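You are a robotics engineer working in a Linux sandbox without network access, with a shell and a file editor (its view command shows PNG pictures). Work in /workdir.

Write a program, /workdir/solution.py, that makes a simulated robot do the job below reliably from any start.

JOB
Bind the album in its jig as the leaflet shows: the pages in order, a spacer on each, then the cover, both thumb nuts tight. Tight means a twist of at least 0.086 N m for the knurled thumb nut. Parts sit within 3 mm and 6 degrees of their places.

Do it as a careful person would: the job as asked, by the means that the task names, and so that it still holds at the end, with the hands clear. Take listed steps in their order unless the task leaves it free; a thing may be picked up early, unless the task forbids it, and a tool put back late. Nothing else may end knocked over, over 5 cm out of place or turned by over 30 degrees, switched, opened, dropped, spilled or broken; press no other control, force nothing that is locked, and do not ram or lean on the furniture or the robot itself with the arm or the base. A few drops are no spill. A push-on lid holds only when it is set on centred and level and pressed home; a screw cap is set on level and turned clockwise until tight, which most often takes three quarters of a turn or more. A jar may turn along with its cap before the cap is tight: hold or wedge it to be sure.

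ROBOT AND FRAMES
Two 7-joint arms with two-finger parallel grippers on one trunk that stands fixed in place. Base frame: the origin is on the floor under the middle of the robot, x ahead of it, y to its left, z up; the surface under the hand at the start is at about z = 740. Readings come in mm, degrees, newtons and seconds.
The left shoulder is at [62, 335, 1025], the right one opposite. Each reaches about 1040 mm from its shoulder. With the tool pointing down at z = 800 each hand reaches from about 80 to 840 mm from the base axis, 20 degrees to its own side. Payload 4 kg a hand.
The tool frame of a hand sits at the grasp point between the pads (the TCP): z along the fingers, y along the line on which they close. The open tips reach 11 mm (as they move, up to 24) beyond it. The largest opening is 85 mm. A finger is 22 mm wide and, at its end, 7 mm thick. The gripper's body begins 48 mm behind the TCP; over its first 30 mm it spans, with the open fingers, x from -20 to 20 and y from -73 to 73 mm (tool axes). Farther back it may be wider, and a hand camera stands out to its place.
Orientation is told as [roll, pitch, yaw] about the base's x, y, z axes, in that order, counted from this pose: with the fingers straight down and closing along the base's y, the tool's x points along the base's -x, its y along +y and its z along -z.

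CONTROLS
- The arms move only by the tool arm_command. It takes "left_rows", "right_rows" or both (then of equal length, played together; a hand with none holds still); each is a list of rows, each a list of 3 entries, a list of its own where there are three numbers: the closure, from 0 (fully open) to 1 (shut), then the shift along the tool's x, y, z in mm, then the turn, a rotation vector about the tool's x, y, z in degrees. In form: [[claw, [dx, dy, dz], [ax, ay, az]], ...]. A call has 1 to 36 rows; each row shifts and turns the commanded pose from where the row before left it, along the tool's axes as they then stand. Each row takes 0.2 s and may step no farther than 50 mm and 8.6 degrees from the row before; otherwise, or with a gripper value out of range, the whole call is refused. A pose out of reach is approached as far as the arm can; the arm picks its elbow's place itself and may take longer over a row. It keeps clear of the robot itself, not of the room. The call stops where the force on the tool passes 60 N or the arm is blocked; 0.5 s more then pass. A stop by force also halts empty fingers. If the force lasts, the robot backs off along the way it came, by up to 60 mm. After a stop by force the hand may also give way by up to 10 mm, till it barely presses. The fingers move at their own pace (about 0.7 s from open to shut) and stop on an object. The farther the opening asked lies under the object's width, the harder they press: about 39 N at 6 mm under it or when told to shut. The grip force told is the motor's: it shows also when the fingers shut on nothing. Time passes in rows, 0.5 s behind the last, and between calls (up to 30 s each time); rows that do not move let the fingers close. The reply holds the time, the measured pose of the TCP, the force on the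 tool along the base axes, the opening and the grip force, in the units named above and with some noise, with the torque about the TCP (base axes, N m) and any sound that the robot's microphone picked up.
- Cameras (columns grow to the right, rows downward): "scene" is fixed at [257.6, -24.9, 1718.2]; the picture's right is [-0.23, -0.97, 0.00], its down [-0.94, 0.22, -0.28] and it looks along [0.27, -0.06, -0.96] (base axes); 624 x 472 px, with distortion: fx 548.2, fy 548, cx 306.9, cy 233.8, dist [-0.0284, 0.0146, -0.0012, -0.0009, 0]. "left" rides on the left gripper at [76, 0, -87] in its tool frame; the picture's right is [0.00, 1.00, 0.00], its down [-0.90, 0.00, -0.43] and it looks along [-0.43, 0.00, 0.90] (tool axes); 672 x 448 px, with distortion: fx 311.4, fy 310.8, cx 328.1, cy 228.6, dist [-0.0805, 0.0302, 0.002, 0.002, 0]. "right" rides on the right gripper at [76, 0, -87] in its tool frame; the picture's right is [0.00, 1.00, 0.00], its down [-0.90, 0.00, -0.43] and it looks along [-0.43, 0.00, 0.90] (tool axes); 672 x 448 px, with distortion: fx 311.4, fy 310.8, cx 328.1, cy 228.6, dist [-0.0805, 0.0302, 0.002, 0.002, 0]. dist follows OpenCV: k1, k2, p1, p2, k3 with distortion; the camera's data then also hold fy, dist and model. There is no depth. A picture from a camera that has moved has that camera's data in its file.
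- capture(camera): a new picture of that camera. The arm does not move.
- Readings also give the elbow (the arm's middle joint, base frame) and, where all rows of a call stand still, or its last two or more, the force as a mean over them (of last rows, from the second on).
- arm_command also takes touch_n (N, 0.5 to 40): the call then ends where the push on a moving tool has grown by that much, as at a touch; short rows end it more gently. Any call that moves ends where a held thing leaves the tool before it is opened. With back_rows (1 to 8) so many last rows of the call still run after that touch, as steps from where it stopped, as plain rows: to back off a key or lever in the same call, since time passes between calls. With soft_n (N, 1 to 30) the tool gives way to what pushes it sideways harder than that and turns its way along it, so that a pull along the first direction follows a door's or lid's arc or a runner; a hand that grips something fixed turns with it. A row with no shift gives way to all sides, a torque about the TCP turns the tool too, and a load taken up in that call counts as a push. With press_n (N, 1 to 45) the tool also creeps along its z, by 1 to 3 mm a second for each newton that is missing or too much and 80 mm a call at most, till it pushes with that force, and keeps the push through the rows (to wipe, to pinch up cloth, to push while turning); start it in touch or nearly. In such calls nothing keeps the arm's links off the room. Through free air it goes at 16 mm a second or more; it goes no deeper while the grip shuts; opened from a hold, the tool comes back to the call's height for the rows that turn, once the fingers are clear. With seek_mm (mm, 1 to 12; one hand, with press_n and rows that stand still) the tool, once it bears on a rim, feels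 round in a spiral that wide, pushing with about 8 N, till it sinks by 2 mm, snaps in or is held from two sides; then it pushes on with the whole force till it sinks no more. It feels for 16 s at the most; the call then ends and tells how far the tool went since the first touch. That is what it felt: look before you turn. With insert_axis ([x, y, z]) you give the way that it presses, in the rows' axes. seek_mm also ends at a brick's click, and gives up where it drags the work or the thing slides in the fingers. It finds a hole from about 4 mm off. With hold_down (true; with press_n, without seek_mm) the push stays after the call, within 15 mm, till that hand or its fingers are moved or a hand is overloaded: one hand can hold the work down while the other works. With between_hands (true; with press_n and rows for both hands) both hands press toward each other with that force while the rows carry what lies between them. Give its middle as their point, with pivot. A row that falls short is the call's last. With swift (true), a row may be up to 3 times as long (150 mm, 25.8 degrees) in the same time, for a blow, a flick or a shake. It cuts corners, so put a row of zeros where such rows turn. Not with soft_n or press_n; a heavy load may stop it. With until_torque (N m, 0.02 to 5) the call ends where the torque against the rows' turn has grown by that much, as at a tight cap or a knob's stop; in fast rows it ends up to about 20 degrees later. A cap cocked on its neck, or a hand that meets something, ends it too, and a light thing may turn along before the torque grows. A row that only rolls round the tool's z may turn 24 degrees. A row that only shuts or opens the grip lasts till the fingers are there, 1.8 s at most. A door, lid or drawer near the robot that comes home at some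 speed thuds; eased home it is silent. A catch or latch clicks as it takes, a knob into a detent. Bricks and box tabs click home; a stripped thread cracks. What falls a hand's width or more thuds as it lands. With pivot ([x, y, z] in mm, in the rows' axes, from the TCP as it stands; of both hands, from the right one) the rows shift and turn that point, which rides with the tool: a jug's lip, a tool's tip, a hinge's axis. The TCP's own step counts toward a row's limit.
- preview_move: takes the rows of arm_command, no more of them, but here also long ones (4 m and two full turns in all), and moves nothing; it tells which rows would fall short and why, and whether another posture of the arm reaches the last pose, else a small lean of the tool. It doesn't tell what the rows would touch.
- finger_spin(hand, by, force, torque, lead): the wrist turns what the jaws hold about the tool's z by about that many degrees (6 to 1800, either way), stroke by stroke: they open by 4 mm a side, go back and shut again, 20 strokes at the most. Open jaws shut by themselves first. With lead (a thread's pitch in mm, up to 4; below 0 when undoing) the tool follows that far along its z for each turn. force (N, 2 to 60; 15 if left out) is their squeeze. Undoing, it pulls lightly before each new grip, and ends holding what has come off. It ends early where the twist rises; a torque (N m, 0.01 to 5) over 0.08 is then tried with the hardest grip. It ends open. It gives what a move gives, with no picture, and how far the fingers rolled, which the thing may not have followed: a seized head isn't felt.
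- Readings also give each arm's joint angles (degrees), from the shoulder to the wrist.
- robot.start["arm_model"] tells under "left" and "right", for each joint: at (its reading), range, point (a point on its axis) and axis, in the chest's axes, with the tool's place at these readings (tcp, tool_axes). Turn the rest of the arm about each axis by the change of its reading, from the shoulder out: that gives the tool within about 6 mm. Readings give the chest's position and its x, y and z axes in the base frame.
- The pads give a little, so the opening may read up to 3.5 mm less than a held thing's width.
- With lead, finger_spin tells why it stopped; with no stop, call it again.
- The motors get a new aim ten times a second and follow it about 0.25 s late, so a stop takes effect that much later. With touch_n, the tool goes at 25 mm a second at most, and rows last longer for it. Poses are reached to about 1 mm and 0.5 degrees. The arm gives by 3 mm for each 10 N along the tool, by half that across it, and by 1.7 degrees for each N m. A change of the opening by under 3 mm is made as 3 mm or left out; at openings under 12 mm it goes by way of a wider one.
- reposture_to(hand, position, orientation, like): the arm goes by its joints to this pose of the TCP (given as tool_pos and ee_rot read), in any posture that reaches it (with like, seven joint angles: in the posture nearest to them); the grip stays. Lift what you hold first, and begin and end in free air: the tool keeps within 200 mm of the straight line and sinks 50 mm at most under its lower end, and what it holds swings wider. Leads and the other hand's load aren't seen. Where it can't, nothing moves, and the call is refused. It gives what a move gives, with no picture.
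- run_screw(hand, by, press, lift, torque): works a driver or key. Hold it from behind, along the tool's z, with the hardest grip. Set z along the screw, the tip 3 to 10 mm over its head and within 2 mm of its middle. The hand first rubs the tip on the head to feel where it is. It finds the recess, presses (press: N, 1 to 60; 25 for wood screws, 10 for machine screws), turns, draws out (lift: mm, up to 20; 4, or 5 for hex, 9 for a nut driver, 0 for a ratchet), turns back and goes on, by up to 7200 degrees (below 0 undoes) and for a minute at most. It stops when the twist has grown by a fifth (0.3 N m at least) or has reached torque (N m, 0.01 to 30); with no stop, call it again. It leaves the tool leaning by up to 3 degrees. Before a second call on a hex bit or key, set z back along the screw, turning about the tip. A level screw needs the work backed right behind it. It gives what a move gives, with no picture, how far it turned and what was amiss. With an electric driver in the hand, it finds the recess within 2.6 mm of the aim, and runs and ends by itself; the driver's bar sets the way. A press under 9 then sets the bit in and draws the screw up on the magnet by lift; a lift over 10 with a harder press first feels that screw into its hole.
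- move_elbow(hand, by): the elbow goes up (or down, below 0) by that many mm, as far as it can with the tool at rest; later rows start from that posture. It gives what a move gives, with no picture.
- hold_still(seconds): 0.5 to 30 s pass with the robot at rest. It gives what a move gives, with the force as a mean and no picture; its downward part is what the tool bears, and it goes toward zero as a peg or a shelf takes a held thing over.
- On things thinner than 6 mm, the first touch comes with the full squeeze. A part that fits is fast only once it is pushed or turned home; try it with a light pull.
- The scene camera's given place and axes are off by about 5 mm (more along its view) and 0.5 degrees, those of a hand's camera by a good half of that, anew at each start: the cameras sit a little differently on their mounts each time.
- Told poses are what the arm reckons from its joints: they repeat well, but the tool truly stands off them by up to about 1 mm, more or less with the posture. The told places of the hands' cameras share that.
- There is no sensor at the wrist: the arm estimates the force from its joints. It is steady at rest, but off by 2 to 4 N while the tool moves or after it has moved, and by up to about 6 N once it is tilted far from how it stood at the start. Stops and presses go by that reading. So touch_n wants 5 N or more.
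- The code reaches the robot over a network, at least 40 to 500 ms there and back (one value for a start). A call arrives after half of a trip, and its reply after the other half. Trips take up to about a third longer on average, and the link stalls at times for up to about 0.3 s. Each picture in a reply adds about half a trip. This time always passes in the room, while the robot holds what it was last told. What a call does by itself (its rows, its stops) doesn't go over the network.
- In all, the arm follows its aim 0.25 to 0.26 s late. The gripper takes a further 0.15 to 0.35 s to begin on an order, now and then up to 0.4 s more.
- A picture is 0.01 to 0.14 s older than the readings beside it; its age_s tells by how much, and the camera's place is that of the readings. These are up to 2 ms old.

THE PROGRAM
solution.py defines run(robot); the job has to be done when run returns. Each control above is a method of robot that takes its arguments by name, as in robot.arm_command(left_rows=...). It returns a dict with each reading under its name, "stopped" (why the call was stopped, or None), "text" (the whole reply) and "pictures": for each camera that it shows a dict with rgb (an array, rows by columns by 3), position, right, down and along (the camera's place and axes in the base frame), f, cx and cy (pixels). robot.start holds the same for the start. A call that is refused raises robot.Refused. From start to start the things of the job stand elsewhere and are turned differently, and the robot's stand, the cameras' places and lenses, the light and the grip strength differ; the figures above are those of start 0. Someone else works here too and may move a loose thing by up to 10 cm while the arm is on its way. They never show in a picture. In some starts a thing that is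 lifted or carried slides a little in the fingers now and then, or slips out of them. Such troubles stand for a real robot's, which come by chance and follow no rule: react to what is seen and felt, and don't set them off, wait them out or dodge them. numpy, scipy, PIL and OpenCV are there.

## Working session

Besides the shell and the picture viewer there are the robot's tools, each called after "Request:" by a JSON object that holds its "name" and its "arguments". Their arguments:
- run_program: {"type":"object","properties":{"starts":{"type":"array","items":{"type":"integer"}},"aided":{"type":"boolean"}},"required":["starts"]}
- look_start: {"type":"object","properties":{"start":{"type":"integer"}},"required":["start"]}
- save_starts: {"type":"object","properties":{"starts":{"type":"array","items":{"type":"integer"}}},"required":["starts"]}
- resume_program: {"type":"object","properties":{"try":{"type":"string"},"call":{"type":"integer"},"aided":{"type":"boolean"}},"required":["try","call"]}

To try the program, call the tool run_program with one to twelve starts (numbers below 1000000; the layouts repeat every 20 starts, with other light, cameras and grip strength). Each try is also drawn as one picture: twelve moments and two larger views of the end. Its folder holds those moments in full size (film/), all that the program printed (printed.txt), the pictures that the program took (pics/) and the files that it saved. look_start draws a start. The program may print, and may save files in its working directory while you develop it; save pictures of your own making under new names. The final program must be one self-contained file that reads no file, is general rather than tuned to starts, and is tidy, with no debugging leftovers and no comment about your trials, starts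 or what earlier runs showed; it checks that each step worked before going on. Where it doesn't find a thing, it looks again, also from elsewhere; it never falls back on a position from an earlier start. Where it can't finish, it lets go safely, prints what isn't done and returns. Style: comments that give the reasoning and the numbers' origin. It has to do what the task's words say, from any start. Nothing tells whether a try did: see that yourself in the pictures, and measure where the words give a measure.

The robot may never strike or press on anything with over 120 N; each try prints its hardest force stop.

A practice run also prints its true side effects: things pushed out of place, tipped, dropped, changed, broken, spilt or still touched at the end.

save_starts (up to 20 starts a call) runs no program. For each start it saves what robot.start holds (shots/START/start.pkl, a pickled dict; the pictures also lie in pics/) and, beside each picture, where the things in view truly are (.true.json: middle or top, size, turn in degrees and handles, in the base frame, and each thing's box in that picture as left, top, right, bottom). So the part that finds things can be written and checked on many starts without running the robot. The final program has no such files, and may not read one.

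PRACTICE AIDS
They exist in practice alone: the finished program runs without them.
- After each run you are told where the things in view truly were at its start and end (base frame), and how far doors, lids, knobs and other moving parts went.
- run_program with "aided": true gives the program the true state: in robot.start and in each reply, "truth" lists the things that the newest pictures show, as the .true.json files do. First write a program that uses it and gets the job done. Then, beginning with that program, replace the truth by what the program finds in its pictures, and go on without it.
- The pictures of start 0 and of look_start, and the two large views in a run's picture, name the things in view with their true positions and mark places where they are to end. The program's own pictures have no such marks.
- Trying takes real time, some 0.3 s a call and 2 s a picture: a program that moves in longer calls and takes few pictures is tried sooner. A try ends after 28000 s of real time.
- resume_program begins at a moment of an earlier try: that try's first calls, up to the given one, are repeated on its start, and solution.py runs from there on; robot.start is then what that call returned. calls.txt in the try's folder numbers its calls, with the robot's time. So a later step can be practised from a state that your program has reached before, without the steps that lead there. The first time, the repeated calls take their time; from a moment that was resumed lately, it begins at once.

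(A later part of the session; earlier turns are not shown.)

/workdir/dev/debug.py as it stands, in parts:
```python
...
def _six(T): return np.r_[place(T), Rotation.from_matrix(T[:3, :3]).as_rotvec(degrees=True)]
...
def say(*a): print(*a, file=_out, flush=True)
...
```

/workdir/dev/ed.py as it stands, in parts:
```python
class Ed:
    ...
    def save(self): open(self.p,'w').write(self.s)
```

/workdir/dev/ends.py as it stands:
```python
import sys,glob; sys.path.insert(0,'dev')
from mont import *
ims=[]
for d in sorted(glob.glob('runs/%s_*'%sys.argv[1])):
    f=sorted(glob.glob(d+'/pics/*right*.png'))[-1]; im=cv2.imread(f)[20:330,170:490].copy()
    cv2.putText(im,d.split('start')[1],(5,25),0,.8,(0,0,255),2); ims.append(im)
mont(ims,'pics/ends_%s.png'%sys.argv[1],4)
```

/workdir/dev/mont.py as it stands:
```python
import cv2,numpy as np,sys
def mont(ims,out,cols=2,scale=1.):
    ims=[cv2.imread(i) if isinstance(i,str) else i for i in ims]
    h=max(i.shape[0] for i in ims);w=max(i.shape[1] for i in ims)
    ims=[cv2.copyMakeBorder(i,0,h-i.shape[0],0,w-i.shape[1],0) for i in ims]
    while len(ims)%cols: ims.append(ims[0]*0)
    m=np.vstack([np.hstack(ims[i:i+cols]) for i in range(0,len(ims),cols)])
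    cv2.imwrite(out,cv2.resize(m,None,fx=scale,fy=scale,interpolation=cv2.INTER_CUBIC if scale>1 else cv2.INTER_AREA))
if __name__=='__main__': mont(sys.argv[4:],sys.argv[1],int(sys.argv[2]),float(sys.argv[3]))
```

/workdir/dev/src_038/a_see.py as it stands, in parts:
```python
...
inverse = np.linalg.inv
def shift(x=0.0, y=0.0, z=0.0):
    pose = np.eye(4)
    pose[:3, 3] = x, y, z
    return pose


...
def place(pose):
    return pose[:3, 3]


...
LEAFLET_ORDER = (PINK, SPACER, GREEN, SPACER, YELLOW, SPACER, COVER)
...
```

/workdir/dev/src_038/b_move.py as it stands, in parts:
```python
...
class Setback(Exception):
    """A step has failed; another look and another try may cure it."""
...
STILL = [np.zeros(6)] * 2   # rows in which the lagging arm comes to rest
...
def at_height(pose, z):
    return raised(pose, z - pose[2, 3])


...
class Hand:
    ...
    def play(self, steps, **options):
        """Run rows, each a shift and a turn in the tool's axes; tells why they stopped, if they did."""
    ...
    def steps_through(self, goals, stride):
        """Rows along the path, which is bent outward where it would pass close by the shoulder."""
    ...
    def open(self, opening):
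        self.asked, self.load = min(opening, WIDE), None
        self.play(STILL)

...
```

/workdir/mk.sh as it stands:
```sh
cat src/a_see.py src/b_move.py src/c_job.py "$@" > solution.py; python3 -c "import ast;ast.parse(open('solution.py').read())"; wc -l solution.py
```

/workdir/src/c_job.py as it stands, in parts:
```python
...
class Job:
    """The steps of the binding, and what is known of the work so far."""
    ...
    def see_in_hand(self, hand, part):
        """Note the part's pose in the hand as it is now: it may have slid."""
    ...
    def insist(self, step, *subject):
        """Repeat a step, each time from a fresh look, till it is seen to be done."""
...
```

```bash
cd /workdir && cat src/b_move.py
```

```text
# ---------------------------------------------------------------- moving

class Setback(Exception):
    """A step has failed; another look and another try may cure it."""


DOWN = turn(x=180)          # fingers down and closing along y, the camera on the far side
WRIST_BEHIND_TCP = 309.0    # from the arm's model, as is the shoulder's place
# The wrist gets from 243 to 733 mm from the shoulder. Nearly folded, the arm is apt to
# swing into another posture, so it comes that near only where it must.
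FOLDED, NEAR, FAR = 255.0, 300.0, 705.0
FINGER_HALF_WIDTH = 11.0
WIDE = 85.0
TOUCH = 6.0                 # N: just over the drift of the force estimate
POSTURE = [0, 20, 0, 90, 0, 70, 0]   # elbow up, and the wrist's roll in the middle of its range
STILL = [np.zeros(6)] * 2   # rows in which the lagging arm comes to rest


def pointing(yaw=0.0, lean=0.0):
    """The tool's attitude. A lean tips the fingers toward the camera's side and draws the wrist back."""
    return turn(z=yaw) @ DOWN @ turn(y=lean)


def raised(pose, by):
    return shift(z=by) @ pose


def at_height(pose, z):
    return raised(pose, z - pose[2, 3])


def tip_height(tool, opening):
    """The height of the fingers' lowest corner."""
    return min(carry(tool, [(sx * FINGER_HALF_WIDTH, sy * (opening / 2 + 3), fingertip(opening))
                            for sx in (-1, 1) for sy in (-1, 1)])[:, 2])


def tool_yaw(tool):
    return np.degrees(np.arctan2(tool[0, 1], -tool[1, 1]))


class Hand:
    """One arm with its gripper and camera. Both hands share the latest readings."""

    def __init__(self, robot, name, readings):
        self.robot, self.name, self.readings = robot, name, readings
        self.side = 1 if name == "left" else -1
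        self.shoulder = np.array([62, 335 * self.side, 1025])
        self.park = shift(330, 480 * self.side, 1050) @ DOWN
        self.camera_in_tool = inverse(self.pose) @ camera_pose(readings["pictures"][name])
        self.mount = np.zeros(6)
        self.asked = WIDE       # the opening last ordered
        self.load = None        # the pose, in the tool's frame, of what should be in the fingers
        self.load_width = 0.0
        self.astray = True      # the arm's posture is unknown, or has just failed to give a pose

    def reading(self, key):
        return self.readings[f"{self.name}_{key}"]

    def note(self, reply):
        self.readings.update(reply)
        return reply["stopped"]

    @property
    def pose(self):
        pose = shift(*self.reading("tool_pos"))
        # The robot counts its angles from the pose with the camera on the near side.
        pose[:3, :3] = Rotation.from_euler("xyz", self.reading("ee_rot"), degrees=True).as_matrix()
        return pose @ turn(y=180)

    @property
    def holding(self):
        """The pads give by up to 3.5 mm; fingers that have closed on air stand narrower."""
        return self.load is not None and abs(self.reading("width") - self.load_width) < 3.5

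    @property
    def twisted(self):
        """Has one of the joints that roll the shoulder, the upper arm or the forearm wandered off?"""
        return np.abs(self.reading("joint angles")[0:6:2]).max() > 90

    def wrist(self, pose):
        """Where the wrist is, from the shoulder, with the tool at this pose."""
        return carry(pose, [0, 0, -WRIST_BEHIND_TCP]) - self.shoulder

    def reaches(self, *poses, near=NEAR):
        return all(near < np.linalg.norm(self.wrist(pose)) < FAR for pose in poses)

    def camera_at(self, eye, attitude):
        """The tool's pose, in this attitude, that has the camera at eye."""
        return shift(*(eye - place(attitude @ self.camera_in_tool))) @ attitude

    def look(self):
        picture = self.robot.capture(camera=self.name)["pictures"][self.name]
        return View(picture, self.camera_in_tool, self.reading("width"), self.mount)

    def play(self, steps, **options):
        """Run rows, each a shift and a turn in the tool's axes; tells why they stopped, if they did."""
        closure = float(np.clip(1 - self.asked / WIDE, 0, 1))
        rows = [[closure, [float(v) for v in step[:3]], [float(v) for v in step[3:]]] for step in steps]
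        stopped = None
        while rows and not stopped:
            stopped = self.note(self.robot.arm_command(**{f"{self.name}_rows": rows[:36]}, **options))
            del rows[:36]
        if self.load is not None and not self.holding:
            raise Setback("the fingers do not hold it")
        return stopped

    def path(self, goals, stride):
        """Poses a row apart on straight lines. The yaw goes the way round that keeps the last joint in range."""
        poses = [self.pose]
        roll = -self.side * self.reading("joint angles")[6]   # counted so that it grows with the yaw
        for goal in goals:
            here = poses[-1]
            yaw = tool_yaw(here)
            swing = half_turn(roll + tool_yaw(goal) - yaw) - roll
            roll += swing
            start, end = (turn(z=-tool_yaw(pose)) @ shift(*-place(pose)) @ pose for pose in (here, goal))
            tipping, way = step_between(start, end)[3:], place(goal) - place(here)
            # A row may turn by 8.6 degrees.
            count = int(max(np.linalg.norm(way) / stride, (abs(swing) + np.linalg.norm(tipping)) / 8.4)) + 1
            poses += [level(place(here) + s * way, yaw + s * swing) @ start @ turn(*s * tipping)
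                      for s in np.arange(1, count + 1) / count]
        return poses

    def steps_through(self, goals, stride):
        """Rows along the path, which is bent outward where it would pass close by the shoulder."""
        poses = self.path(goals, stride)
        wrists = np.array([self.wrist(pose) for pose in poses])
        near = min(NEAR, *np.linalg.norm(wrists[[0, -1]], axis=1)) - 10
        out = wrists * [1, 1, 0]
        lack = np.sqrt(np.maximum(near ** 2 - wrists[:, 2] ** 2, 0)) - np.linalg.norm(out, axis=1)
        bends = unit(out) * np.maximum(lack, 0)[:, None]
        poses = self.path([shift(*bend) @ pose for bend, pose in zip(bends[1:], poses[1:])], stride)
        return [step_between(a, b) for a, b in zip(poses, poses[1:])]

    def miss(self, goal):
        """How far the tool is from a pose; a degree counts as a millimetre."""
        return np.linalg.norm(step_between(self.pose, goal).reshape(2, 3), axis=1).max()

    def move(self, *goals, stride=45.0, opening=None, within=2.0):
        """Go through free air. A move lands within about 1 mm, a long one worse; a poor landing is made again."""
        if opening is not None:
            self.asked = opening
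        for _ in range(4):
            stopped = self.play(self.steps_through(goals, stride) + STILL)
            goals = goals[-1:]
            if stopped or self.miss(goals[0]) < within:
                break
        if stopped or self.miss(goals[0]) > 2.0:
            self.astray = True
            raise Setback(f"the {self.name} arm did not get there ({stopped or 'out of reach'})")

    def feel(self, goal, force=TOUCH):
        """Creep down toward a pose; true if something was touched on the way.

        The arm lags, so a touch in the last few millimetres shows only as a shortfall.
        """
        stopped = self.play(self.steps_through([goal], 2.0), touch_n=force)
        return stopped is not None or self.pose[2, 3] > goal[2, 3] + 2

    def open(self, opening):
        self.asked, self.load = min(opening, WIDE), None
        self.play(STILL)

    def grip(self, pose, width):
        """Close on the thing at this pose; from 6 mm under its width on, the fingers press with their full force."""
        self.asked, self.load, self.load_width = width - 8, inverse(self.pose) @ pose, width
        self.play(np.zeros((3, 6)))

    def take_posture(self):
        """Swing round by the joints, high up and well clear of the other arm and the leaflet."""
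        spot = [400, 370 * self.side, 1050]
        self.play(self.steps_through([raised(self.pose, 40), shift(*(spot - place(self.pose))) @ self.pose], 45.0))
        self.note(self.robot.reposture_to(hand=self.name, position=spot, orientation=[0, 0, 180], like=POSTURE))
        self.astray = False
```

```bash
cd /workdir && cat src/a_see.py
```

```text
"""Bind the album: pages, spacers and cover onto the two posts, then both thumb nuts.

Everything is found with the hand cameras: first roughly, by colour in a picture
flattened onto the table, then exactly, by fitting the thing's edges. Each step
begins with a fresh look and is repeated till its result is seen and felt, which
also deals with things that were moved or have slipped from the fingers.

Lengths are in mm and angles in degrees; a pose is a 4 x 4 matrix in the base frame.
"""
from collections import namedtuple
from contextlib import suppress
from itertools import product

import cv2
import numpy as np
from scipy.spatial.transform import Rotation


# ---------------------------------------------------------------- geometry

inverse = np.linalg.inv


def shift(x=0.0, y=0.0, z=0.0):
    pose = np.eye(4)
    pose[:3, 3] = x, y, z
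    return pose


def turn(x=0.0, y=0.0, z=0.0):
    """The pose that turns by this rotation vector."""
    pose = np.eye(4)
    pose[:3, :3] = Rotation.from_rotvec([x, y, z], degrees=True).as_matrix()
    return pose


def nudge(step):
    """The pose of three shifts and three turns."""
    return shift(*step[:3]) @ turn(*step[3:])


def step_between(a, b):
    """The three shifts and three turns that lead from one pose to the other."""
    step = inverse(a) @ b
    return np.r_[place(step), Rotation.from_matrix(step[:3, :3]).as_rotvec(degrees=True)]


def carry(pose, points):
    return np.asarray(points, float) @ pose[:3, :3].T + pose[:3, 3]


def place(pose):
    return pose[:3, 3]


def heading(pose):
    return np.degrees(np.arctan2(pose[1, 0], pose[0, 0]))


def tilt(pose):
    return np.degrees(np.arccos(np.clip(pose[2, 2], -1, 1)))


def level(position, yaw=0.0):
    return shift(*position) @ turn(z=yaw)


def unit(vectors):
    return vectors / np.maximum(np.linalg.norm(vectors, axis=-1, keepdims=True), 1e-9)


def half_turn(angle):
    """The same direction, counted from -180 to 180."""
    return (angle + 180) % 360 - 180


def apart(a, b):
    """Distance of two poses on the table's plane."""
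    return np.linalg.norm(a[:2, 3] - b[:2, 3])


# ---------------------------------------------------------------- the things

# Colours are log ratios to the grey-blue mat, which cancels exposure and colour
# cast: (red - green, blue - green, green) as measured in pictures of many lights,
# then the spread of each. Brass mirrors its surroundings, hence its wide spread.
MATERIALS = {
    "mat": ((0.0, 0.0, 0.0), (0.04, 0.04, 0.15)),
    "plate": ((0.02, -0.02, -0.45), (0.04, 0.04, 0.15)),
    "pink": ((0.40, 0.0, 0.2), (0.06, 0.05, 0.15)),
    "green": ((-0.13, -0.21, 0.52), (0.04, 0.05, 0.15)),
    "yellow": ((0.15, -0.68, 0.5), (0.05, 0.1, 0.12)),
    "teal": ((-0.55, -0.01, -0.24), (0.12, 0.06, 0.15)),
    "brown": ((0.37, -0.38, -0.27), (0.06, 0.05, 0.2)),
    "cream": ((0.11, -0.2, 0.5), (0.04, 0.07, 0.15)),
    "wood": ((0.21, -0.3, 0.25), (0.05, 0.05, 0.15)),
    "brass": ((0.26, -0.85, -0.2), (0.07, 0.2, 0.35)),
}


class Outline:
    """Points on the edges of something flat, with what lies inside of each.

    An edge weighs by the root of its length, so that two long edges alone (a rail)
    do not pass for a strip with ends and holes.
    """

    SPACING = 2.0

    def __init__(self):
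        self.rows = []

    def line(self, a, b, z, wall, material):
        """An edge from a to b with the material on its left and a wall under it."""
        a, b = np.array(a, float), np.array(b, float)
        count = max(2, int(np.linalg.norm(b - a) / self.SPACING))
        du, dv = unit(b - a)
        for s in (np.arange(count) + 0.5) / count:
            self.rows.append(([*(a + s * (b - a)), z], [dv, -du, 0], wall, material, count ** -0.5))

    def hole(self, u, wall, material):
        count = 20
        for a in np.arange(count) * 2 * np.pi / count:
            c, s = np.cos(a), np.sin(a)
            self.rows.append(([u + HOLE_RADIUS * c, HOLE_RADIUS * s, 0], [-c, -s, 0], wall, material, count ** -0.5))

    def edges(self, eye):
        """Points, tangents, outward normals, doubt (mm), materials and weights, as seen from eye.

        Where the wall under an edge shows, either of its rims may be the one that
        stands out, so the middle is taken and the wall's width counts as doubt.
        """
        points, normals, wall, materials, weights = (np.array(column) for column in zip(*self.rows))
        facing = np.maximum((unit(eye - points) * normals).sum(1), 0)
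        points[:, 2] -= wall / 2 * (facing > 0)
        return points, np.cross([0, 0, 1], normals), normals, wall * facing / 2, materials, weights


def cylinder_edges(eye, u, radius, bottom, top):
    """The silhouette of an upright brass cylinder, in the form of Outline.edges."""
    toward = eye[:2] - [u, 0]
    bearing = np.arctan2(toward[1], toward[0])
    graze = np.arccos(min(1.0, radius / np.linalg.norm(toward)))
    rows = []
    for a in np.linspace(-np.pi, np.pi, max(16, int(5 * radius)), endpoint=False):
        normal = np.array([np.cos(bearing + a), np.sin(bearing + a), 0])
        # Near side: the rim farther from the eye's height bounds the picture.
        for z, outward in ((top, 1), (bottom, -1)):
            if (abs(a) < graze) != (outward * (eye[2] - z) > 0):
                rows.append(([u, 0, z] + radius * normal, np.cross([0, 0, 1], normal),
                             normal + [0, 0, outward]))
    if graze > 0.3:
        for a in (bearing - graze, bearing + graze):
            normal = np.array([np.cos(a), np.sin(a), 0])
            for z in np.arange(bottom + 1, top, 2.0):
                rows.append(([u, 0, z] + radius * normal, [0, 0, 1], normal))
    points, tangents, normals = (np.array(column, float) for column in zip(*rows))
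    return (points, tangents, normals, *(np.full(len(rows), value) for value in (0.1, "brass", len(rows) ** -0.5)))


def join_edges(*sets):
    return tuple(np.concatenate(column) for column in zip(*sets))


# Measured on close pictures and by touch. A part's frame lies on its top face,
# midway between its holes; u (x) runs along the spine and v (y) points off it.
POST_U = 36.0
HOLE_RADIUS = 3.0
POST_RADIUS = 2.4
POST_HEIGHT = 26.0      # over the back cover
BACK_OVER_MAT = 12.0
RAIL_OVER_MAT = 10.0
PHOTO_HEIGHT = 3.0
PHOTO_V = (-42.0, -12.0)
NUT_RADIUS = 9.0
NUT_HEIGHT = 12.0


class Part:
    """A page, a spacer or the cover: a flat piece with two holes.

    It reaches from -half to half in u, and from low to 8 in v. A page has a photo, and
    at u = tab a tab of 26 by 8 on its free edge; the cover has a band along its spine.
    """

    def __init__(self, name, material, thickness, half=58.0, low=-46.0, tab=None, band=None, holes=(-POST_U, POST_U)):
        self.name, self.thickness = name, thickness
        self.half, self.low, self.high, self.tab = half, low, 8.0, tab
        self.symmetric = low == -self.high
        self.has_photo = tab is not None
        spine = band or material
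        self.outline = outline = Outline()
        r = 3.0   # the corners are rounded
        high = self.high

        def edge(a, b, inside):
            outline.line(a, b, 0, thickness, inside)

        edge((half - r, high), (r - half, high), spine)
        for u in holes:
            outline.hole(u, thickness, spine)
        ends = [(low + r, -10, material), (-8, high - r, band)] if band else [(low + r, high - r, material)]
        for v0, v1, inside in ends:
            edge((half, v0), (half, v1), inside)
            edge((-half, v1), (-half, v0), inside)
        # Patches (material, u0, u1, v0, v1) make the template of the rough search.
        if self.has_photo:
            edge((r - half, low), (tab - 14, low), material)
            edge((tab + 14, low), (half - r, low), material)
            edge((tab - 10, low - 8), (tab + 10, low - 8), material)
            self.patches = [(material, -half, half, -11, high), (material, tab - 13, tab + 13, low - 8, low),
                            (material, -half, -44, low, high), (material, 44, half, low, high)]
        else:
            edge((r - half, low), (half - r, low), material)
            self.patches = [(spine, -half, half, -8, high)]
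        if band:
            self.patches += [(material, -half, -34, low, -9), (material, 34, half, low, -9)]
        self.box = (-half, half, low - 8 * self.has_photo, high)
        self.corners = [(u, v, -thickness) for u in (-half, half) for v in (low, high)]
        self.middle = np.array([0, (low + high) / 2, 0])

    def edges(self, eye):
        return self.outline.edges(eye)

    def span(self, u):
        """From where to where in v the fingers meet the part when they stand at u."""
        on_tab = self.has_photo and abs(u - self.tab) < 24
        return self.low - 8 * on_tab, self.high


class Jig:
    """The plate with its corner brackets, and the back cover with the posts; its frame is a part's."""

    name = "jig"
    symmetric = False
    middle = np.array([0, -19.0, 0])
    box = (-75, 75, -78, 40)
    patches = [("cream", -56, 56, -44, 6), ("plate", -75, 75, 17, 40), ("plate", -75, 75, -78, -55)]

    def __init__(self):
        self.outline = outline = Outline()
        # One quarter, measured on close pictures, is mirrored about the plate's middle at v = -19.
        for su in (-1, 1):
            for sv in (-1, 1):
                def edge(a, b, z, wall, material):
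                    ends = [(su * u, sv * v - 19) for u, v in (a, b)]
                    outline.line(*ends[::su * sv], z, wall, material)
                edge((75.8, 0), (75.8, 58), -3.5, 9, "plate")
                edge((74, 59.7), (0, 59.7), -3.5, 9, "plate")
                edge((65.5, 9), (65.5, 33), -0.5, 3, "wood")
                edge((64, 34.5), (40, 34.5), -0.5, 3, "wood")
                edge((58, 0), (58, 6), 0, 3, "cream")
                edge((36, 27), (0, 27), 0, 3, "cream")

    def edges(self, eye):
        return join_edges(self.outline.edges(eye),
                          *(cylinder_edges(eye, u, POST_RADIUS, 0, POST_HEIGHT - 1.5) for u in (-POST_U, POST_U)))


class Nut:
    """A thumb nut; its frame lies in its middle, z along its axis."""

    name = "nut"
    symmetric = True
    box = (-9, 9, -9, 9)
    patches = [("brass", -7, 7, -7, 7)]


JIG, NUT = Jig(), Nut()
PINK = Part("pink page", "pink", 2.0, tab=36.0)
GREEN = Part("green page", "green", 2.0, tab=0.0)
YELLOW = Part("yellow page", "yellow", 2.0, tab=-36.0)
SPACER = Part("spacer", "brown", 3.0, half=56.0, low=-8.0)
COVER = Part("cover", "teal", 3.0, band="brown")
ALBUM = Part("album", "teal", 3.0, band="brown", holes=())   # the cover with nuts over its holes
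LEAFLET_ORDER = (PINK, SPACER, GREEN, SPACER, YELLOW, SPACER, COVER)


# ---------------------------------------------------------------- seeing

def fingertip(opening):
    """How far the tips reach beyond the TCP: they swing on 57 mm links, 11 to 24.3 mm."""
    return np.sqrt(57.15 ** 2 - (opening / 2 - 5.6) ** 2) - 32.85


def log_colour(rgb):
    """(red - green, blue - green, green) in logs; the 8 tames the grain of dark pixels."""
    r, g, b = np.moveaxis(np.log(np.asarray(rgb, np.float32) + 8), -1, 0)
    return np.stack([r - g, b - g, g], -1)


Match = namedtuple("Match", "points pixels across doubt weights due")
Blob = namedtuple("Blob", "middle length width heading")


def plane(middle, half, cell):
    """Points on a level grid that reaches half cells either way."""
    steps = np.arange(-half, half + 1) * cell
    return np.stack(np.meshgrid(steps, steps, [0.0], indexing="ij"), -1)[:, :, 0] + middle


def camera_pose(picture):
    pose = shift(*picture["position"])
    axes = np.array([picture["right"], picture["down"], picture["along"]], float).T
    pose[:3, :3] = Rotation.from_matrix(axes).as_matrix()
    return pose


class View:
    """One picture of a hand camera. mount is that camera's error on its hand, shared by its views."""

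    def __init__(self, picture, camera_in_tool, opening, mount):
        self.rgb = cv2.GaussianBlur(picture["rgb"].astype(np.float32), (0, 0), 0.7)
        self.focal = np.array([picture["f"], picture.get("fy", picture["f"])])
        self.centre = np.array([picture["cx"], picture["cy"]])
        self.distortion = np.array(picture.get("dist", np.zeros(5)), float)
        self.told, self.mount = camera_pose(picture), mount
        self.tool = self.told @ inverse(camera_in_tool)
        self.free = self.past_fingers(opening)
        self.colours = log_colour(self.rgb)
        self.mat = self.mat_colour()
        self.likeness = self.material_maps()

    def camera(self, mount=None):
        return self.told @ nudge(self.mount if mount is None else mount)

    def project(self, points, mount=None):
        """The pixels of points in the base frame, by OpenCV's lens model."""
        q = carry(inverse(self.camera(mount)), points)
        depth = np.maximum(q[..., 2], 1.0)
        x, y = q[..., 0] / depth, q[..., 1] / depth
        k1, k2, p1, p2, k3 = self.distortion
        r2 = np.minimum(x * x + y * y, 3.0)   # the lens model holds inside the picture only
        gain = 1 + r2 * (k1 + r2 * (k2 + r2 * k3))
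        return np.stack([x * gain + 2 * p1 * x * y + p2 * (r2 + 2 * x * x),
                         y * gain + p1 * (r2 + 2 * y * y) + 2 * p2 * x * y], -1) * self.focal + self.centre

    @staticmethod
    def sample(image, pixels):
        pixels = np.clip(pixels, -9, 9999).astype(np.float32)
        return cv2.remap(image, pixels[..., 0], pixels[..., 1], cv2.INTER_LINEAR)

    def past_fingers(self, opening):
        """1 where the picture shows the room, 0 where it shows the gripper."""
        free = np.ones(self.rgb.shape[:2], np.float32)
        inner, tip = opening / 2, fingertip(opening)
        # Two boxes a side, from the gripper's given sizes with a little to spare.
        pad = [(x, inner + y, z) for x in (-11.5, 11.5) for y, z in
               ((0, tip), (8.5, tip), (0, tip - 38), (15, tip - 38))]
        links = [(x, y, z) for x in (-20, 20) for y, z in
                 ((inner + 2, tip - 40), (inner + 28, tip - 40), (5, -62), (75, -62))]
        for side in (-1, 1):
            for solid in (pad, links):
                corners = self.project(carry(self.tool, np.array(solid) * [1, side, 1]))
                cv2.fillConvexPoly(free, cv2.convexHull(corners.astype(np.int32)), 0)
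        return cv2.erode(free, np.ones((5, 5), np.uint8), borderValue=0)

    def mat_colour(self):
        """The mat is the commonest hue among the bluer pixels of middling brightness."""
        colours = self.colours[::3, ::3][self.free[::3, ::3] > 0]
        colours = colours[colours[:, 2] > np.percentile(colours[:, 2], 90) - 0.7]
        warmth = colours[:, 0] - colours[:, 1]
        cold, warm = np.percentile(warmth, [10, 90])
        if warm - cold > 0.25:   # wood is in view, which is warmer than the mat by 0.5
            colours = colours[warmth < warm - 0.2]
        bins = np.arange(-0.5, 0.5, 0.02)
        counts = cv2.GaussianBlur(np.histogram2d(colours[:, 0], colours[:, 1], [bins, bins])[0], (0, 0), 1)
        hue = bins[list(np.unravel_index(counts.argmax(), counts.shape))] + 0.01
        return np.median(colours[np.abs(colours[:, :2] - hue).max(1) < 0.04], 0)

    def material_maps(self):
        """For each material and pixel, 0 to 1: near its colour, and no nearer to another's.

        Each colour is tried in shade and in light. Where it would run into white,
        its spread in brightness is lost in the white too, or a bright mat would pass for it.
        """
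        white = max(235, np.percentile(self.rgb[::3, ::3], 99))
        misfit = {}
        for material, (ratio, spread) in MATERIALS.items():
            red, blue, green = self.mat + ratio
            tries = []
            for light in (-0.25, -0.1, 0.05):
                rgb = np.exp(green + light + np.array([red, 0, blue])) - 8
                lost = np.clip(np.log(max(rgb[1], white) / white), 0, spread[2] - 0.05)
                off = (self.colours - log_colour(np.clip(rgb, 0, white))) / np.float32(spread - np.array([0, 0, lost]))
                tries.append(np.einsum("ijk,ijk->ij", off, off))
            misfit[material] = np.min(tries, 0)
        least = np.min(list(misfit.values()), 0)
        return {material: np.exp(-m / 18 - (m - least) / 4) * self.free for material, m in misfit.items()}

    def search(self, shape, around, radius):
        """Rough poses of a shape at the height of around, as (score, pose), the best first.

        The score is the share of the shape that has its colours, less the share of
        a ring round it that has them too.
        """
        cell = 2.0 if radius < 150 or shape is NUT else 3.0
        u0, u1, v0, v1 = shape.box
        mid = np.array([(u0 + u1) / 2, (v0 + v1) / 2, 0])
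        half = int((np.hypot(u1 - u0, v1 - v0) / 2 + 10) / cell)
        grid = plane(around, int(radius / cell) + half, cell)
        pixels = self.project(grid)
        maps = {m: self.sample(self.likeness[m], pixels) for m in {patch[0] for patch in shape.patches}}
        local = plane(0, half, cell)
        best, best_yaw = np.full(grid.shape[:2], -1.0, np.float32), np.zeros(grid.shape[:2])
        yaws = [0] if shape is NUT else range(-90, 90, 6) if shape.symmetric or shape is JIG else range(-180, 180, 6)
        for yaw in yaws:
            u, v, _ = np.moveaxis(carry(turn(z=-yaw), local) + mid, -1, 0)

            def within(a0, a1, b0, b1, margin=0):
                return (u >= a0 - margin) & (u <= a1 + margin) & (v >= b0 - margin) & (v <= b1 + margin)

            ring = within(*shape.box, 9) & ~within(*shape.box, 4)
            score = 0
            for material, image in maps.items():
                inside = np.any([within(*patch[1:]) for patch in shape.patches if patch[0] == material], 0)
                template = inside / inside.sum() - (material != "plate") * ring / ring.sum()
                template = np.float32(template / len(maps))
                score = score + cv2.filter2D(image, -1, template, borderType=cv2.BORDER_CONSTANT)
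            best_yaw[score > best] = yaw
            best = np.maximum(best, score)
        best[np.linalg.norm(grid - around, axis=-1) > radius] = -1
        found = []
        while best.max() > 0.25 and len(found) < 8:
            at = np.unravel_index(best.argmax(), best.shape)
            pose = level(grid[at], best_yaw[at]) @ shift(*-mid)
            found.append((best[at], pose))
            u, v, _ = np.moveaxis(carry(inverse(pose), grid) - mid, -1, 0)
            best[(np.abs(u) < (u1 - u0) * 0.8) & (np.abs(v) < (v1 - v0) * 0.8)] = -1
        return found

    def brass_blob(self, near):
        """The brass beside a point, flattened onto that point's height, or None.

        Brass lacks more blue than wood or card do even in shade (0.8 and up, against
        0.4). Where it mirrors a lamp it is white; other gaps are closed by taking the hull.
        """
        cell, half = 0.4, 80
        grid = plane(near, half, cell)
        pixels = self.project(grid)
        _, blue, light = np.moveaxis(self.sample(self.colours, pixels) - self.mat, -1, 0)
        glint = (light > 0.4) & (self.sample(self.rgb, pixels)[..., 1] > 225)
        brass = ((blue < -0.57) | glint) & (self.sample(self.free, pixels) > 0.99)
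        brass = cv2.morphologyEx(brass.astype(np.uint8), cv2.MORPH_OPEN, np.ones((3, 3), np.uint8))
        brass = cv2.morphologyEx(brass, cv2.MORPH_CLOSE, np.ones((9, 9), np.uint8))
        blobs = []
        for contour in cv2.findContours(brass.T.copy(), cv2.RETR_EXTERNAL, cv2.CHAIN_APPROX_SIMPLE)[0]:
            m = cv2.moments(cv2.convexHull(contour))
            if m["m00"] * cell ** 2 > 80:   # a post shows less, a nut twice that and more
                spread, axes = np.linalg.eigh(np.array([[m["mu20"], m["mu11"]], [m["mu11"], m["mu02"]]]) / m["m00"])
                width, length = 4 * cell * np.sqrt(spread)   # of the ellipse with these moments
                middle = grid[0, 0] + np.array([m["m10"], m["m01"], 0]) * cell / m["m00"]
                blobs.append(Blob(middle, length, width, np.degrees(np.arctan2(axes[1, 1], axes[0, 1]))))
        return min(blobs, key=lambda blob: np.linalg.norm(blob.middle - near), default=None)

    def match(self, shape, pose, reach):
        """Look across each of the shape's edges, reach mm either way, for where its material ends.

        Gives the model points, the edge pixels found, their normals, their doubt in
        pixels, their weights, and the weight that a perfect match would have.
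        """
        eye = place(inverse(pose) @ self.camera())
        points, tangents, normals, doubt, materials, weights = shape.edges(eye)
        pixels, ahead, outside = (self.project(carry(pose, p)) for p in (points, points + tangents, points + normals))
        across = unit(ahead - pixels) @ [[0, 1], [-1, 0]]
        across *= np.sign((across * (outside - pixels)).sum(1))[:, None]
        scale = self.focal[0] / np.linalg.norm(eye)   # pixels a mm
        span = max(2.0, reach * scale)
        offsets = np.arange(-np.ceil(span) - 3, np.ceil(span) + 3.1, 0.5)
        line = pixels[:, None] + offsets[None, :, None] * across[:, None]
        like = np.zeros(line.shape[:2], np.float32)
        for material in set(materials):
            like[materials == material] = self.sample(self.likeness[material], line[materials == material])
        rgb, free = self.sample(self.rgb, line), self.sample(self.free, line)
        contrast = np.linalg.norm(rgb[:, 8:-4] - rgb[:, 4:-8], axis=-1)
        inner, outer = np.maximum(like[:, :-12], like[:, 2:-10]), like[:, 12:]
        offsets = offsets[6:-6]
        score = (np.sqrt(contrast) * inner * (1 - 0.7 * outer) * (free[:, 4:-8] * free[:, 8:-4] > 0.99)
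                 * np.exp(-0.5 * (offsets / span) ** 2))
        # The colours choose the edge; the steepest spot beside it gives its place.
        near = np.abs(offsets - offsets[score.argmax(1)][:, None]) <= 1.5
        peak = (contrast * near).argmax(1)
        weight = np.maximum(contrast - 0.6 * contrast[np.arange(len(peak)), peak][:, None], 0)
        weight *= np.abs(offsets - offsets[peak][:, None]) <= 2
        offset = (weight * offsets).sum(1) / np.maximum(weight.sum(1), 1e-6)
        seen = free[:, free.shape[1] // 2] > 0.99
        good = seen & (score.max(1) > 0.7)
        # At least half of the outline has to be in view for a full mark.
        return Match(points[good], (pixels + offset[:, None] * across)[good], across[good],
                     np.hypot(0.35, doubt[good] * scale), weights[good], max(weights[seen].sum(), weights.sum() / 2))


ANYHOW = (20, 20, 20, 15, 15, 15)       # how far a fit may leave its guess: mm and degrees
UPRIGHT = (20, 20, 20, 0.01, 0.01, 15)
FLAT = (20, 20, 0.01, 0.01, 0.01, 15)
FIXED = (0.001,) * 6
MOUNT_ERROR = np.array([3, 3, 8, 0.4, 0.4, 0.4])   # as the robot's description gives it: most along the view
FROM_AFAR = (10, 6, 4, 2, 1, 1)         # mm either way in which edges are sought, round by round, after a poor guess


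def fit(views, shape, guess, slack=ANYHOW, reaches=(6, 4, 2, 1, 1), calibrate=False):
    """The pose that lays the shape's edges on the pictures', and the share of them that agree.

    With calibrate, the camera's error on its mount is solved for as well, and kept.
    """
    mount = views[0].mount
    # All points of a picture share the error of the arm's told pose, about a dozen
    # times what their number suggests; the mount's prior is raised to match.
    prior = np.r_[slack, MOUNT_ERROR / 12] if calibrate else np.array(slack, float)
    x = np.r_[np.zeros(6), mount] if calibrate else np.zeros(6)

    def posed(x):
        return guess @ shift(*shape.middle) @ nudge(x[:6]) @ shift(*-shape.middle)

    def misses(x):
        pose, error = posed(x), x[6:] if calibrate else mount
        return np.concatenate([((view.project(carry(pose, m.points), error) - m.pixels) * m.across).sum(1) / m.doubt
                               for view, m in zip(views, matches)])

    # Gauss-Newton steps, with edges sought ever nearer and stray ones weighed down.
    for reach in reaches:
        matches = [view.match(shape, posed(x), reach) for view in views]
        if sum(len(m.points) for m in matches) < 12:
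            return guess, 0.0
        for _ in range(4):
            miss = misses(x)
            slope = np.stack([(misses(x + 0.01 * e) - miss) / 0.01 for e in np.eye(len(x))], 1)
            weight = 1 / (1 + (miss / (1.5 * reach)) ** 2) ** 2
            x = x - np.linalg.solve(slope.T @ (slope * weight[:, None]) + np.diag(prior ** -2.0),
                                    slope.T @ (weight * miss) + x / prior ** 2)
        if calibrate:
            mount[:] = x[6:]
    agreed = np.concatenate([m.weights for m in matches])[np.abs(misses(x)) < 2.5]
    return posed(x), agreed.sum() / sum(m.due for m in matches)


def fit_nut(above, aside, near):
    """The pose of a nut from a picture straight above it and one from beside that, or None."""
    for _ in range(2):
        blobs = above.brass_blob(near), aside.brass_blob(near)
        if None in blobs:
            return None
        # The two rays through the blobs' middles cross in the nut's.
        rays = [place(view.camera()) - blob.middle for view, blob in zip((above, aside), blobs)]
        slopes = [ray / ray[2] for ray in rays]
        closing = slopes[0] - slopes[1]
        near = blobs[0].middle + slopes[0] * (closing @ (blobs[1].middle - blobs[0].middle)) / (closing @ closing)
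    blob = blobs[0]
    if not (14 < blob.length < 24 and blob.width > 9):
        return None
    # From above, a standing nut is round; a lying one is 18 by 12 and has its axis the short way.
    if blob.length > 1.22 * blob.width:
        return level(near, blob.heading + 90) @ turn(y=90)
    # On its cap, it shows the dark hole in its foot.
    top = plane(near + [0, 0, NUT_HEIGHT / 2], 14, 0.5)
    radius = np.linalg.norm(top - top[14, 14], axis=-1)
    light = np.mean([view.sample(view.colours, view.project(top))[..., 2] for view in (above, aside)], 0)
    on_cap = np.median(light[radius < 2]) < np.median(light[(radius > 4) & (radius < 6.5)]) - 0.25
    return shift(*near) @ turn(x=180 * on_cap)
```

```bash
cd /workdir && python3 dev/ends.py 038; ls runs/039_start305 runs/039_start305/pics
```

```text
runs/039_start305:
calls.txt
film
film.png
log.pkl
pics
printed.txt
solution.py
trace.txt

runs/039_start305/pics:
085_right.json
085_right.png
086_right.json
086_right.png
087_left.json
087_left.png
089_right.json
089_right.png
092_right.json
092_right.png
094_right.json
094_right.png
104_right.json
104_right.png
113_right.json
113_right.png
125_right.json
125_right.png
134_right.json
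134_right.png
136_right.json
136_right.png
146_right.json
146_right.png
156_right.json
156_right.png
165_right.json
165_right.png
168_right.json
168_right.png
175_right.json
175_right.png
177_right.json
177_right.png
188_right.json
188_right.png
```

View /workdir/pics/ends_038.png

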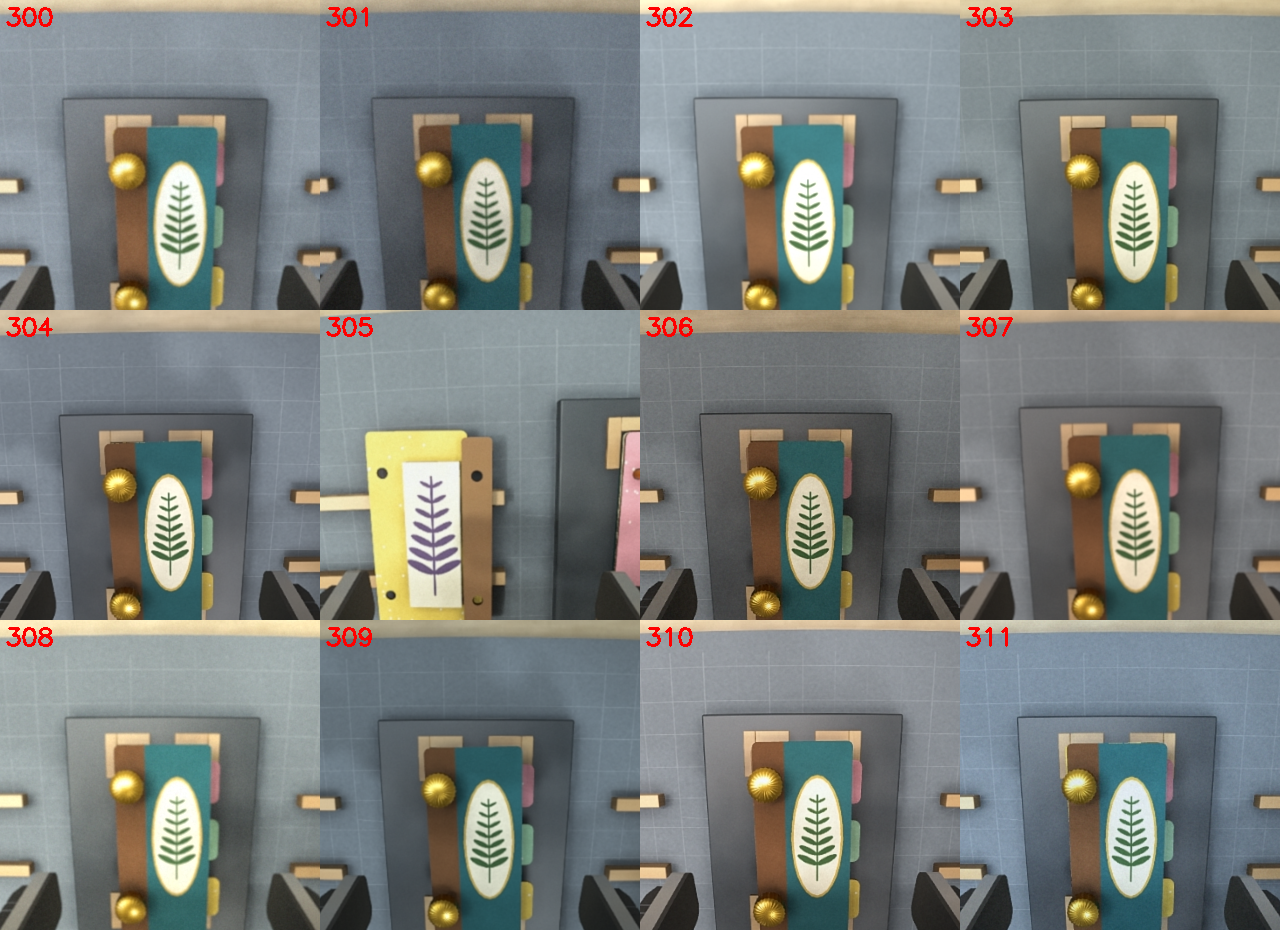

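View /workdir/runs/039_start305/film.png

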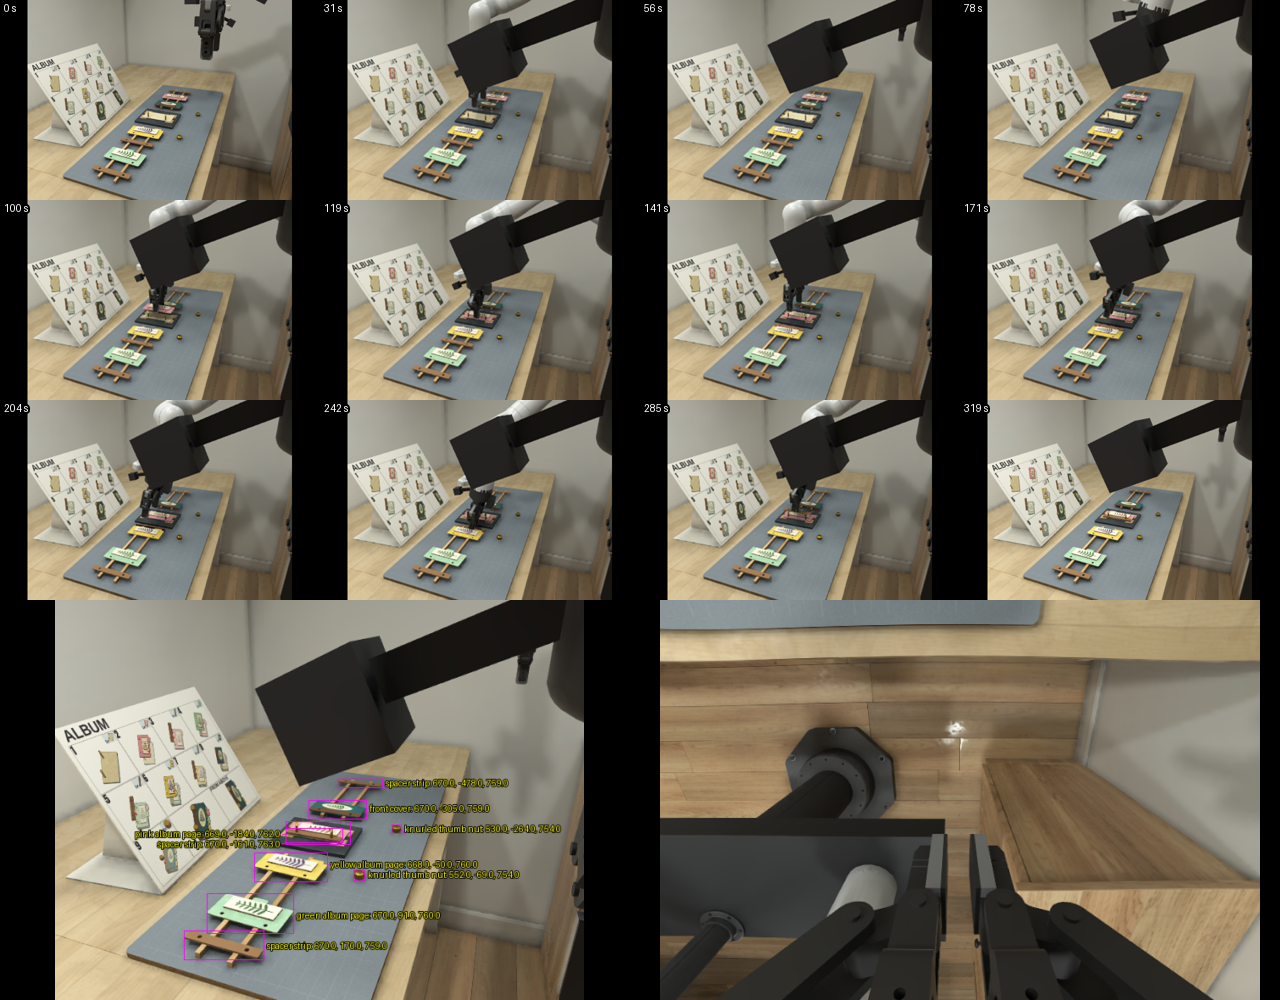

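```bash
cd /workdir && cat dev/mont.py; python3 - <<'E'
from PIL import Image
fs=['104','113','125','134','146','156','165','168']
W=Image.new('RGB',(4*448,2*448))
for i,f in enumerate(fs):
    im=Image.open(f'runs/039_start305/pics/{f}_right.png').crop((112,0,560,448))
    W.paste(im,((i%4)*448,(i//4)*448))
W.save('pics/m039.png')
E
```

```text
import cv2,numpy as np,sys
def mont(ims,out,cols=2,scale=1.):
    ims=[cv2.imread(i) if isinstance(i,str) else i for i in ims]
    h=max(i.shape[0] for i in ims);w=max(i.shape[1] for i in ims)
    ims=[cv2.copyMakeBorder(i,0,h-i.shape[0],0,w-i.shape[1],0) for i in ims]
    while len(ims)%cols: ims.append(ims[0]*0)
    m=np.vstack([np.hstack(ims[i:i+cols]) for i in range(0,len(ims),cols)])
    cv2.imwrite(out,cv2.resize(m,None,fx=scale,fy=scale,interpolation=cv2.INTER_CUBIC if scale>1 else cv2.INTER_AREA))
if __name__=='__main__': mont(sys.argv[4:],sys.argv[1],int(sys.argv[2]),float(sys.argv[3]))
```

View /workdir/pics/m039.png

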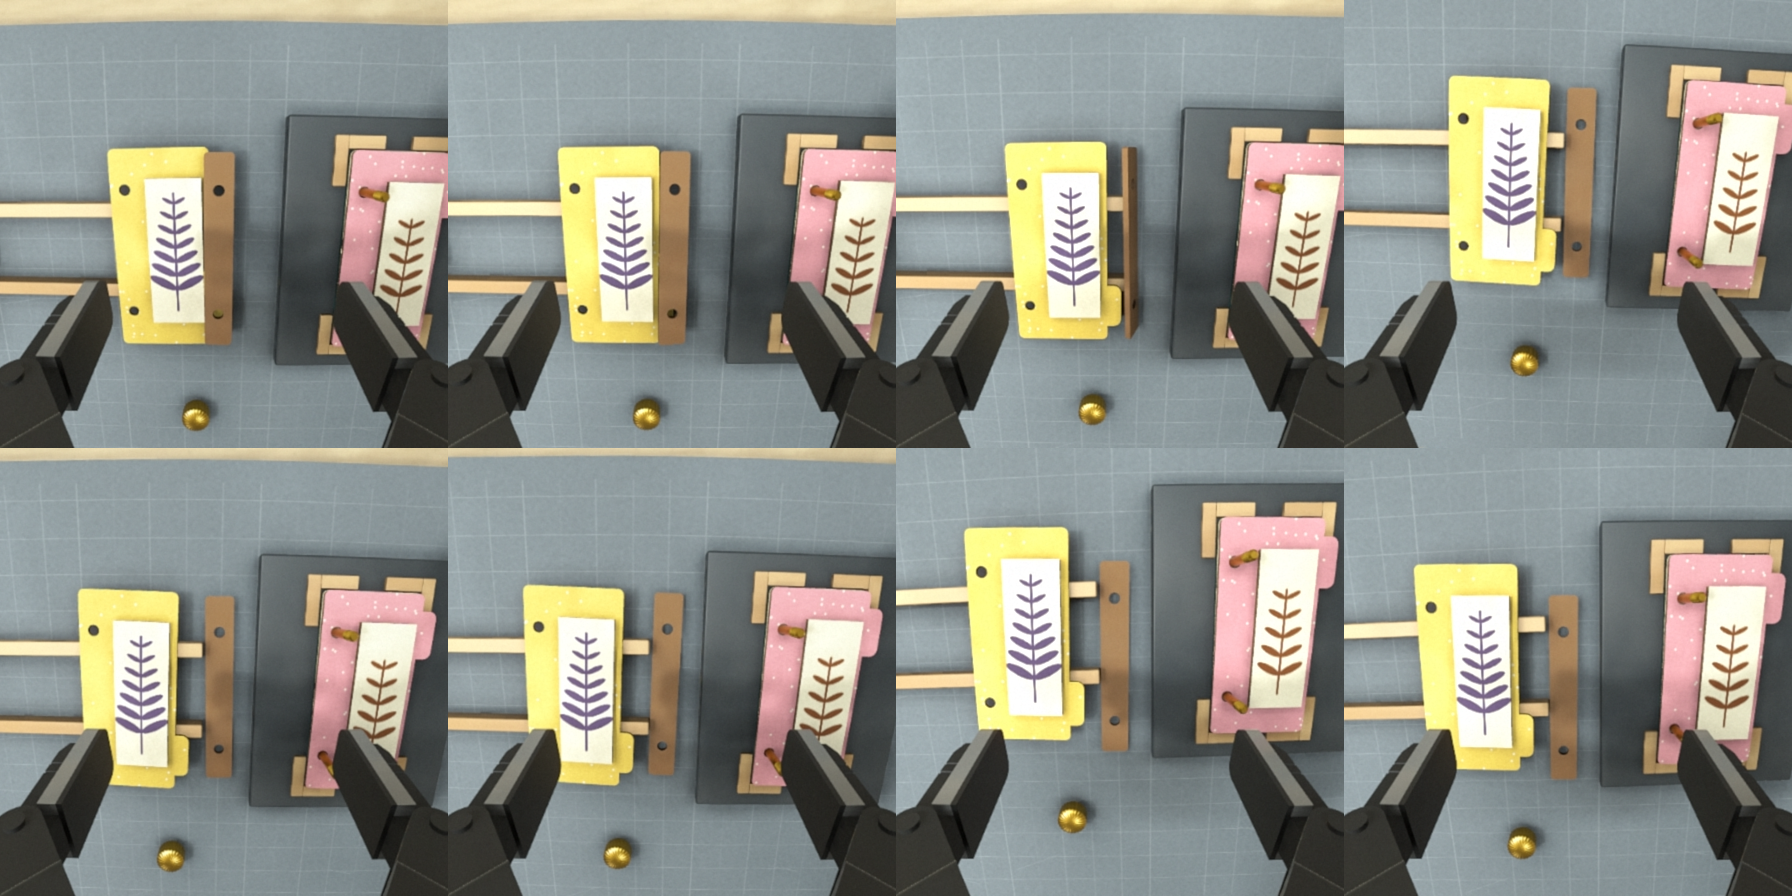

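```bash
cd /workdir && cat > dev/drop.py <<'E'

# ======== forced drops (development only)
RNG = []
DONE = set()
def _rng(job):
    if not RNG: RNG.append(np.random.default_rng(int(abs(np.sum(job.robot.start['pictures']['left']['rgb'].astype(np.int64)))) + SEED))
    return RNG[0]
SEED = 0
def _drop(job, hand, goal, what):
    r = _rng(job)
    s = 1.0 if r.random() < 0.15 else r.uniform(0.1, 1.0)
    a = hand.pose
    mid = shift(*(s * (place(goal) - place(a)))) @ a if s < 1 else shift(*r.normal(0, 2, 2)) @ goal
    steps = hand.steps_through([mid], 35)
    moving = s < 1 and len(steps) > 2 and r.random() < 0.5
    say('   FORCED DROP', what, 's %.2f' % s, 'moving' if moving else 'still', _six(mid @ hand.load))
    load, width = hand.load, hand.load_width
    if moving:
        hand.play(steps[:-2]); hand.load = None; hand.asked = width + 8; hand.play(steps[-2:] + STILL)
    else:
        hand.play(steps + STILL); hand.load = None; hand.asked = width + 8; hand.play(STILL)
    hand.load = load
    raise Setback('forced drop')
_thread = Job.thread_on_posts
def thread(self, hand, part):
    key = len(self.stacked)
    if key not in DONE:
        DONE.add(key)
        self.see_in_hand(hand, part)
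        _drop(self, hand, at_height(self.jig, self.post_top + 8 + part.thickness) @ inverse(hand.load), part.name)
    return _thread(self, hand, part)
Job.thread_on_posts = thread
_bind = Job.bind
def bind(self):
    self.insist(self.find_jig); self.insist(self.calibrate_left)
    for part in LEAFLET_ORDER:
        self.insist(self.stack, part)
Job.bind = bind
E
sh mk.sh dev/debug.py dev/drop.py
```

```text
1491 solution.py
```

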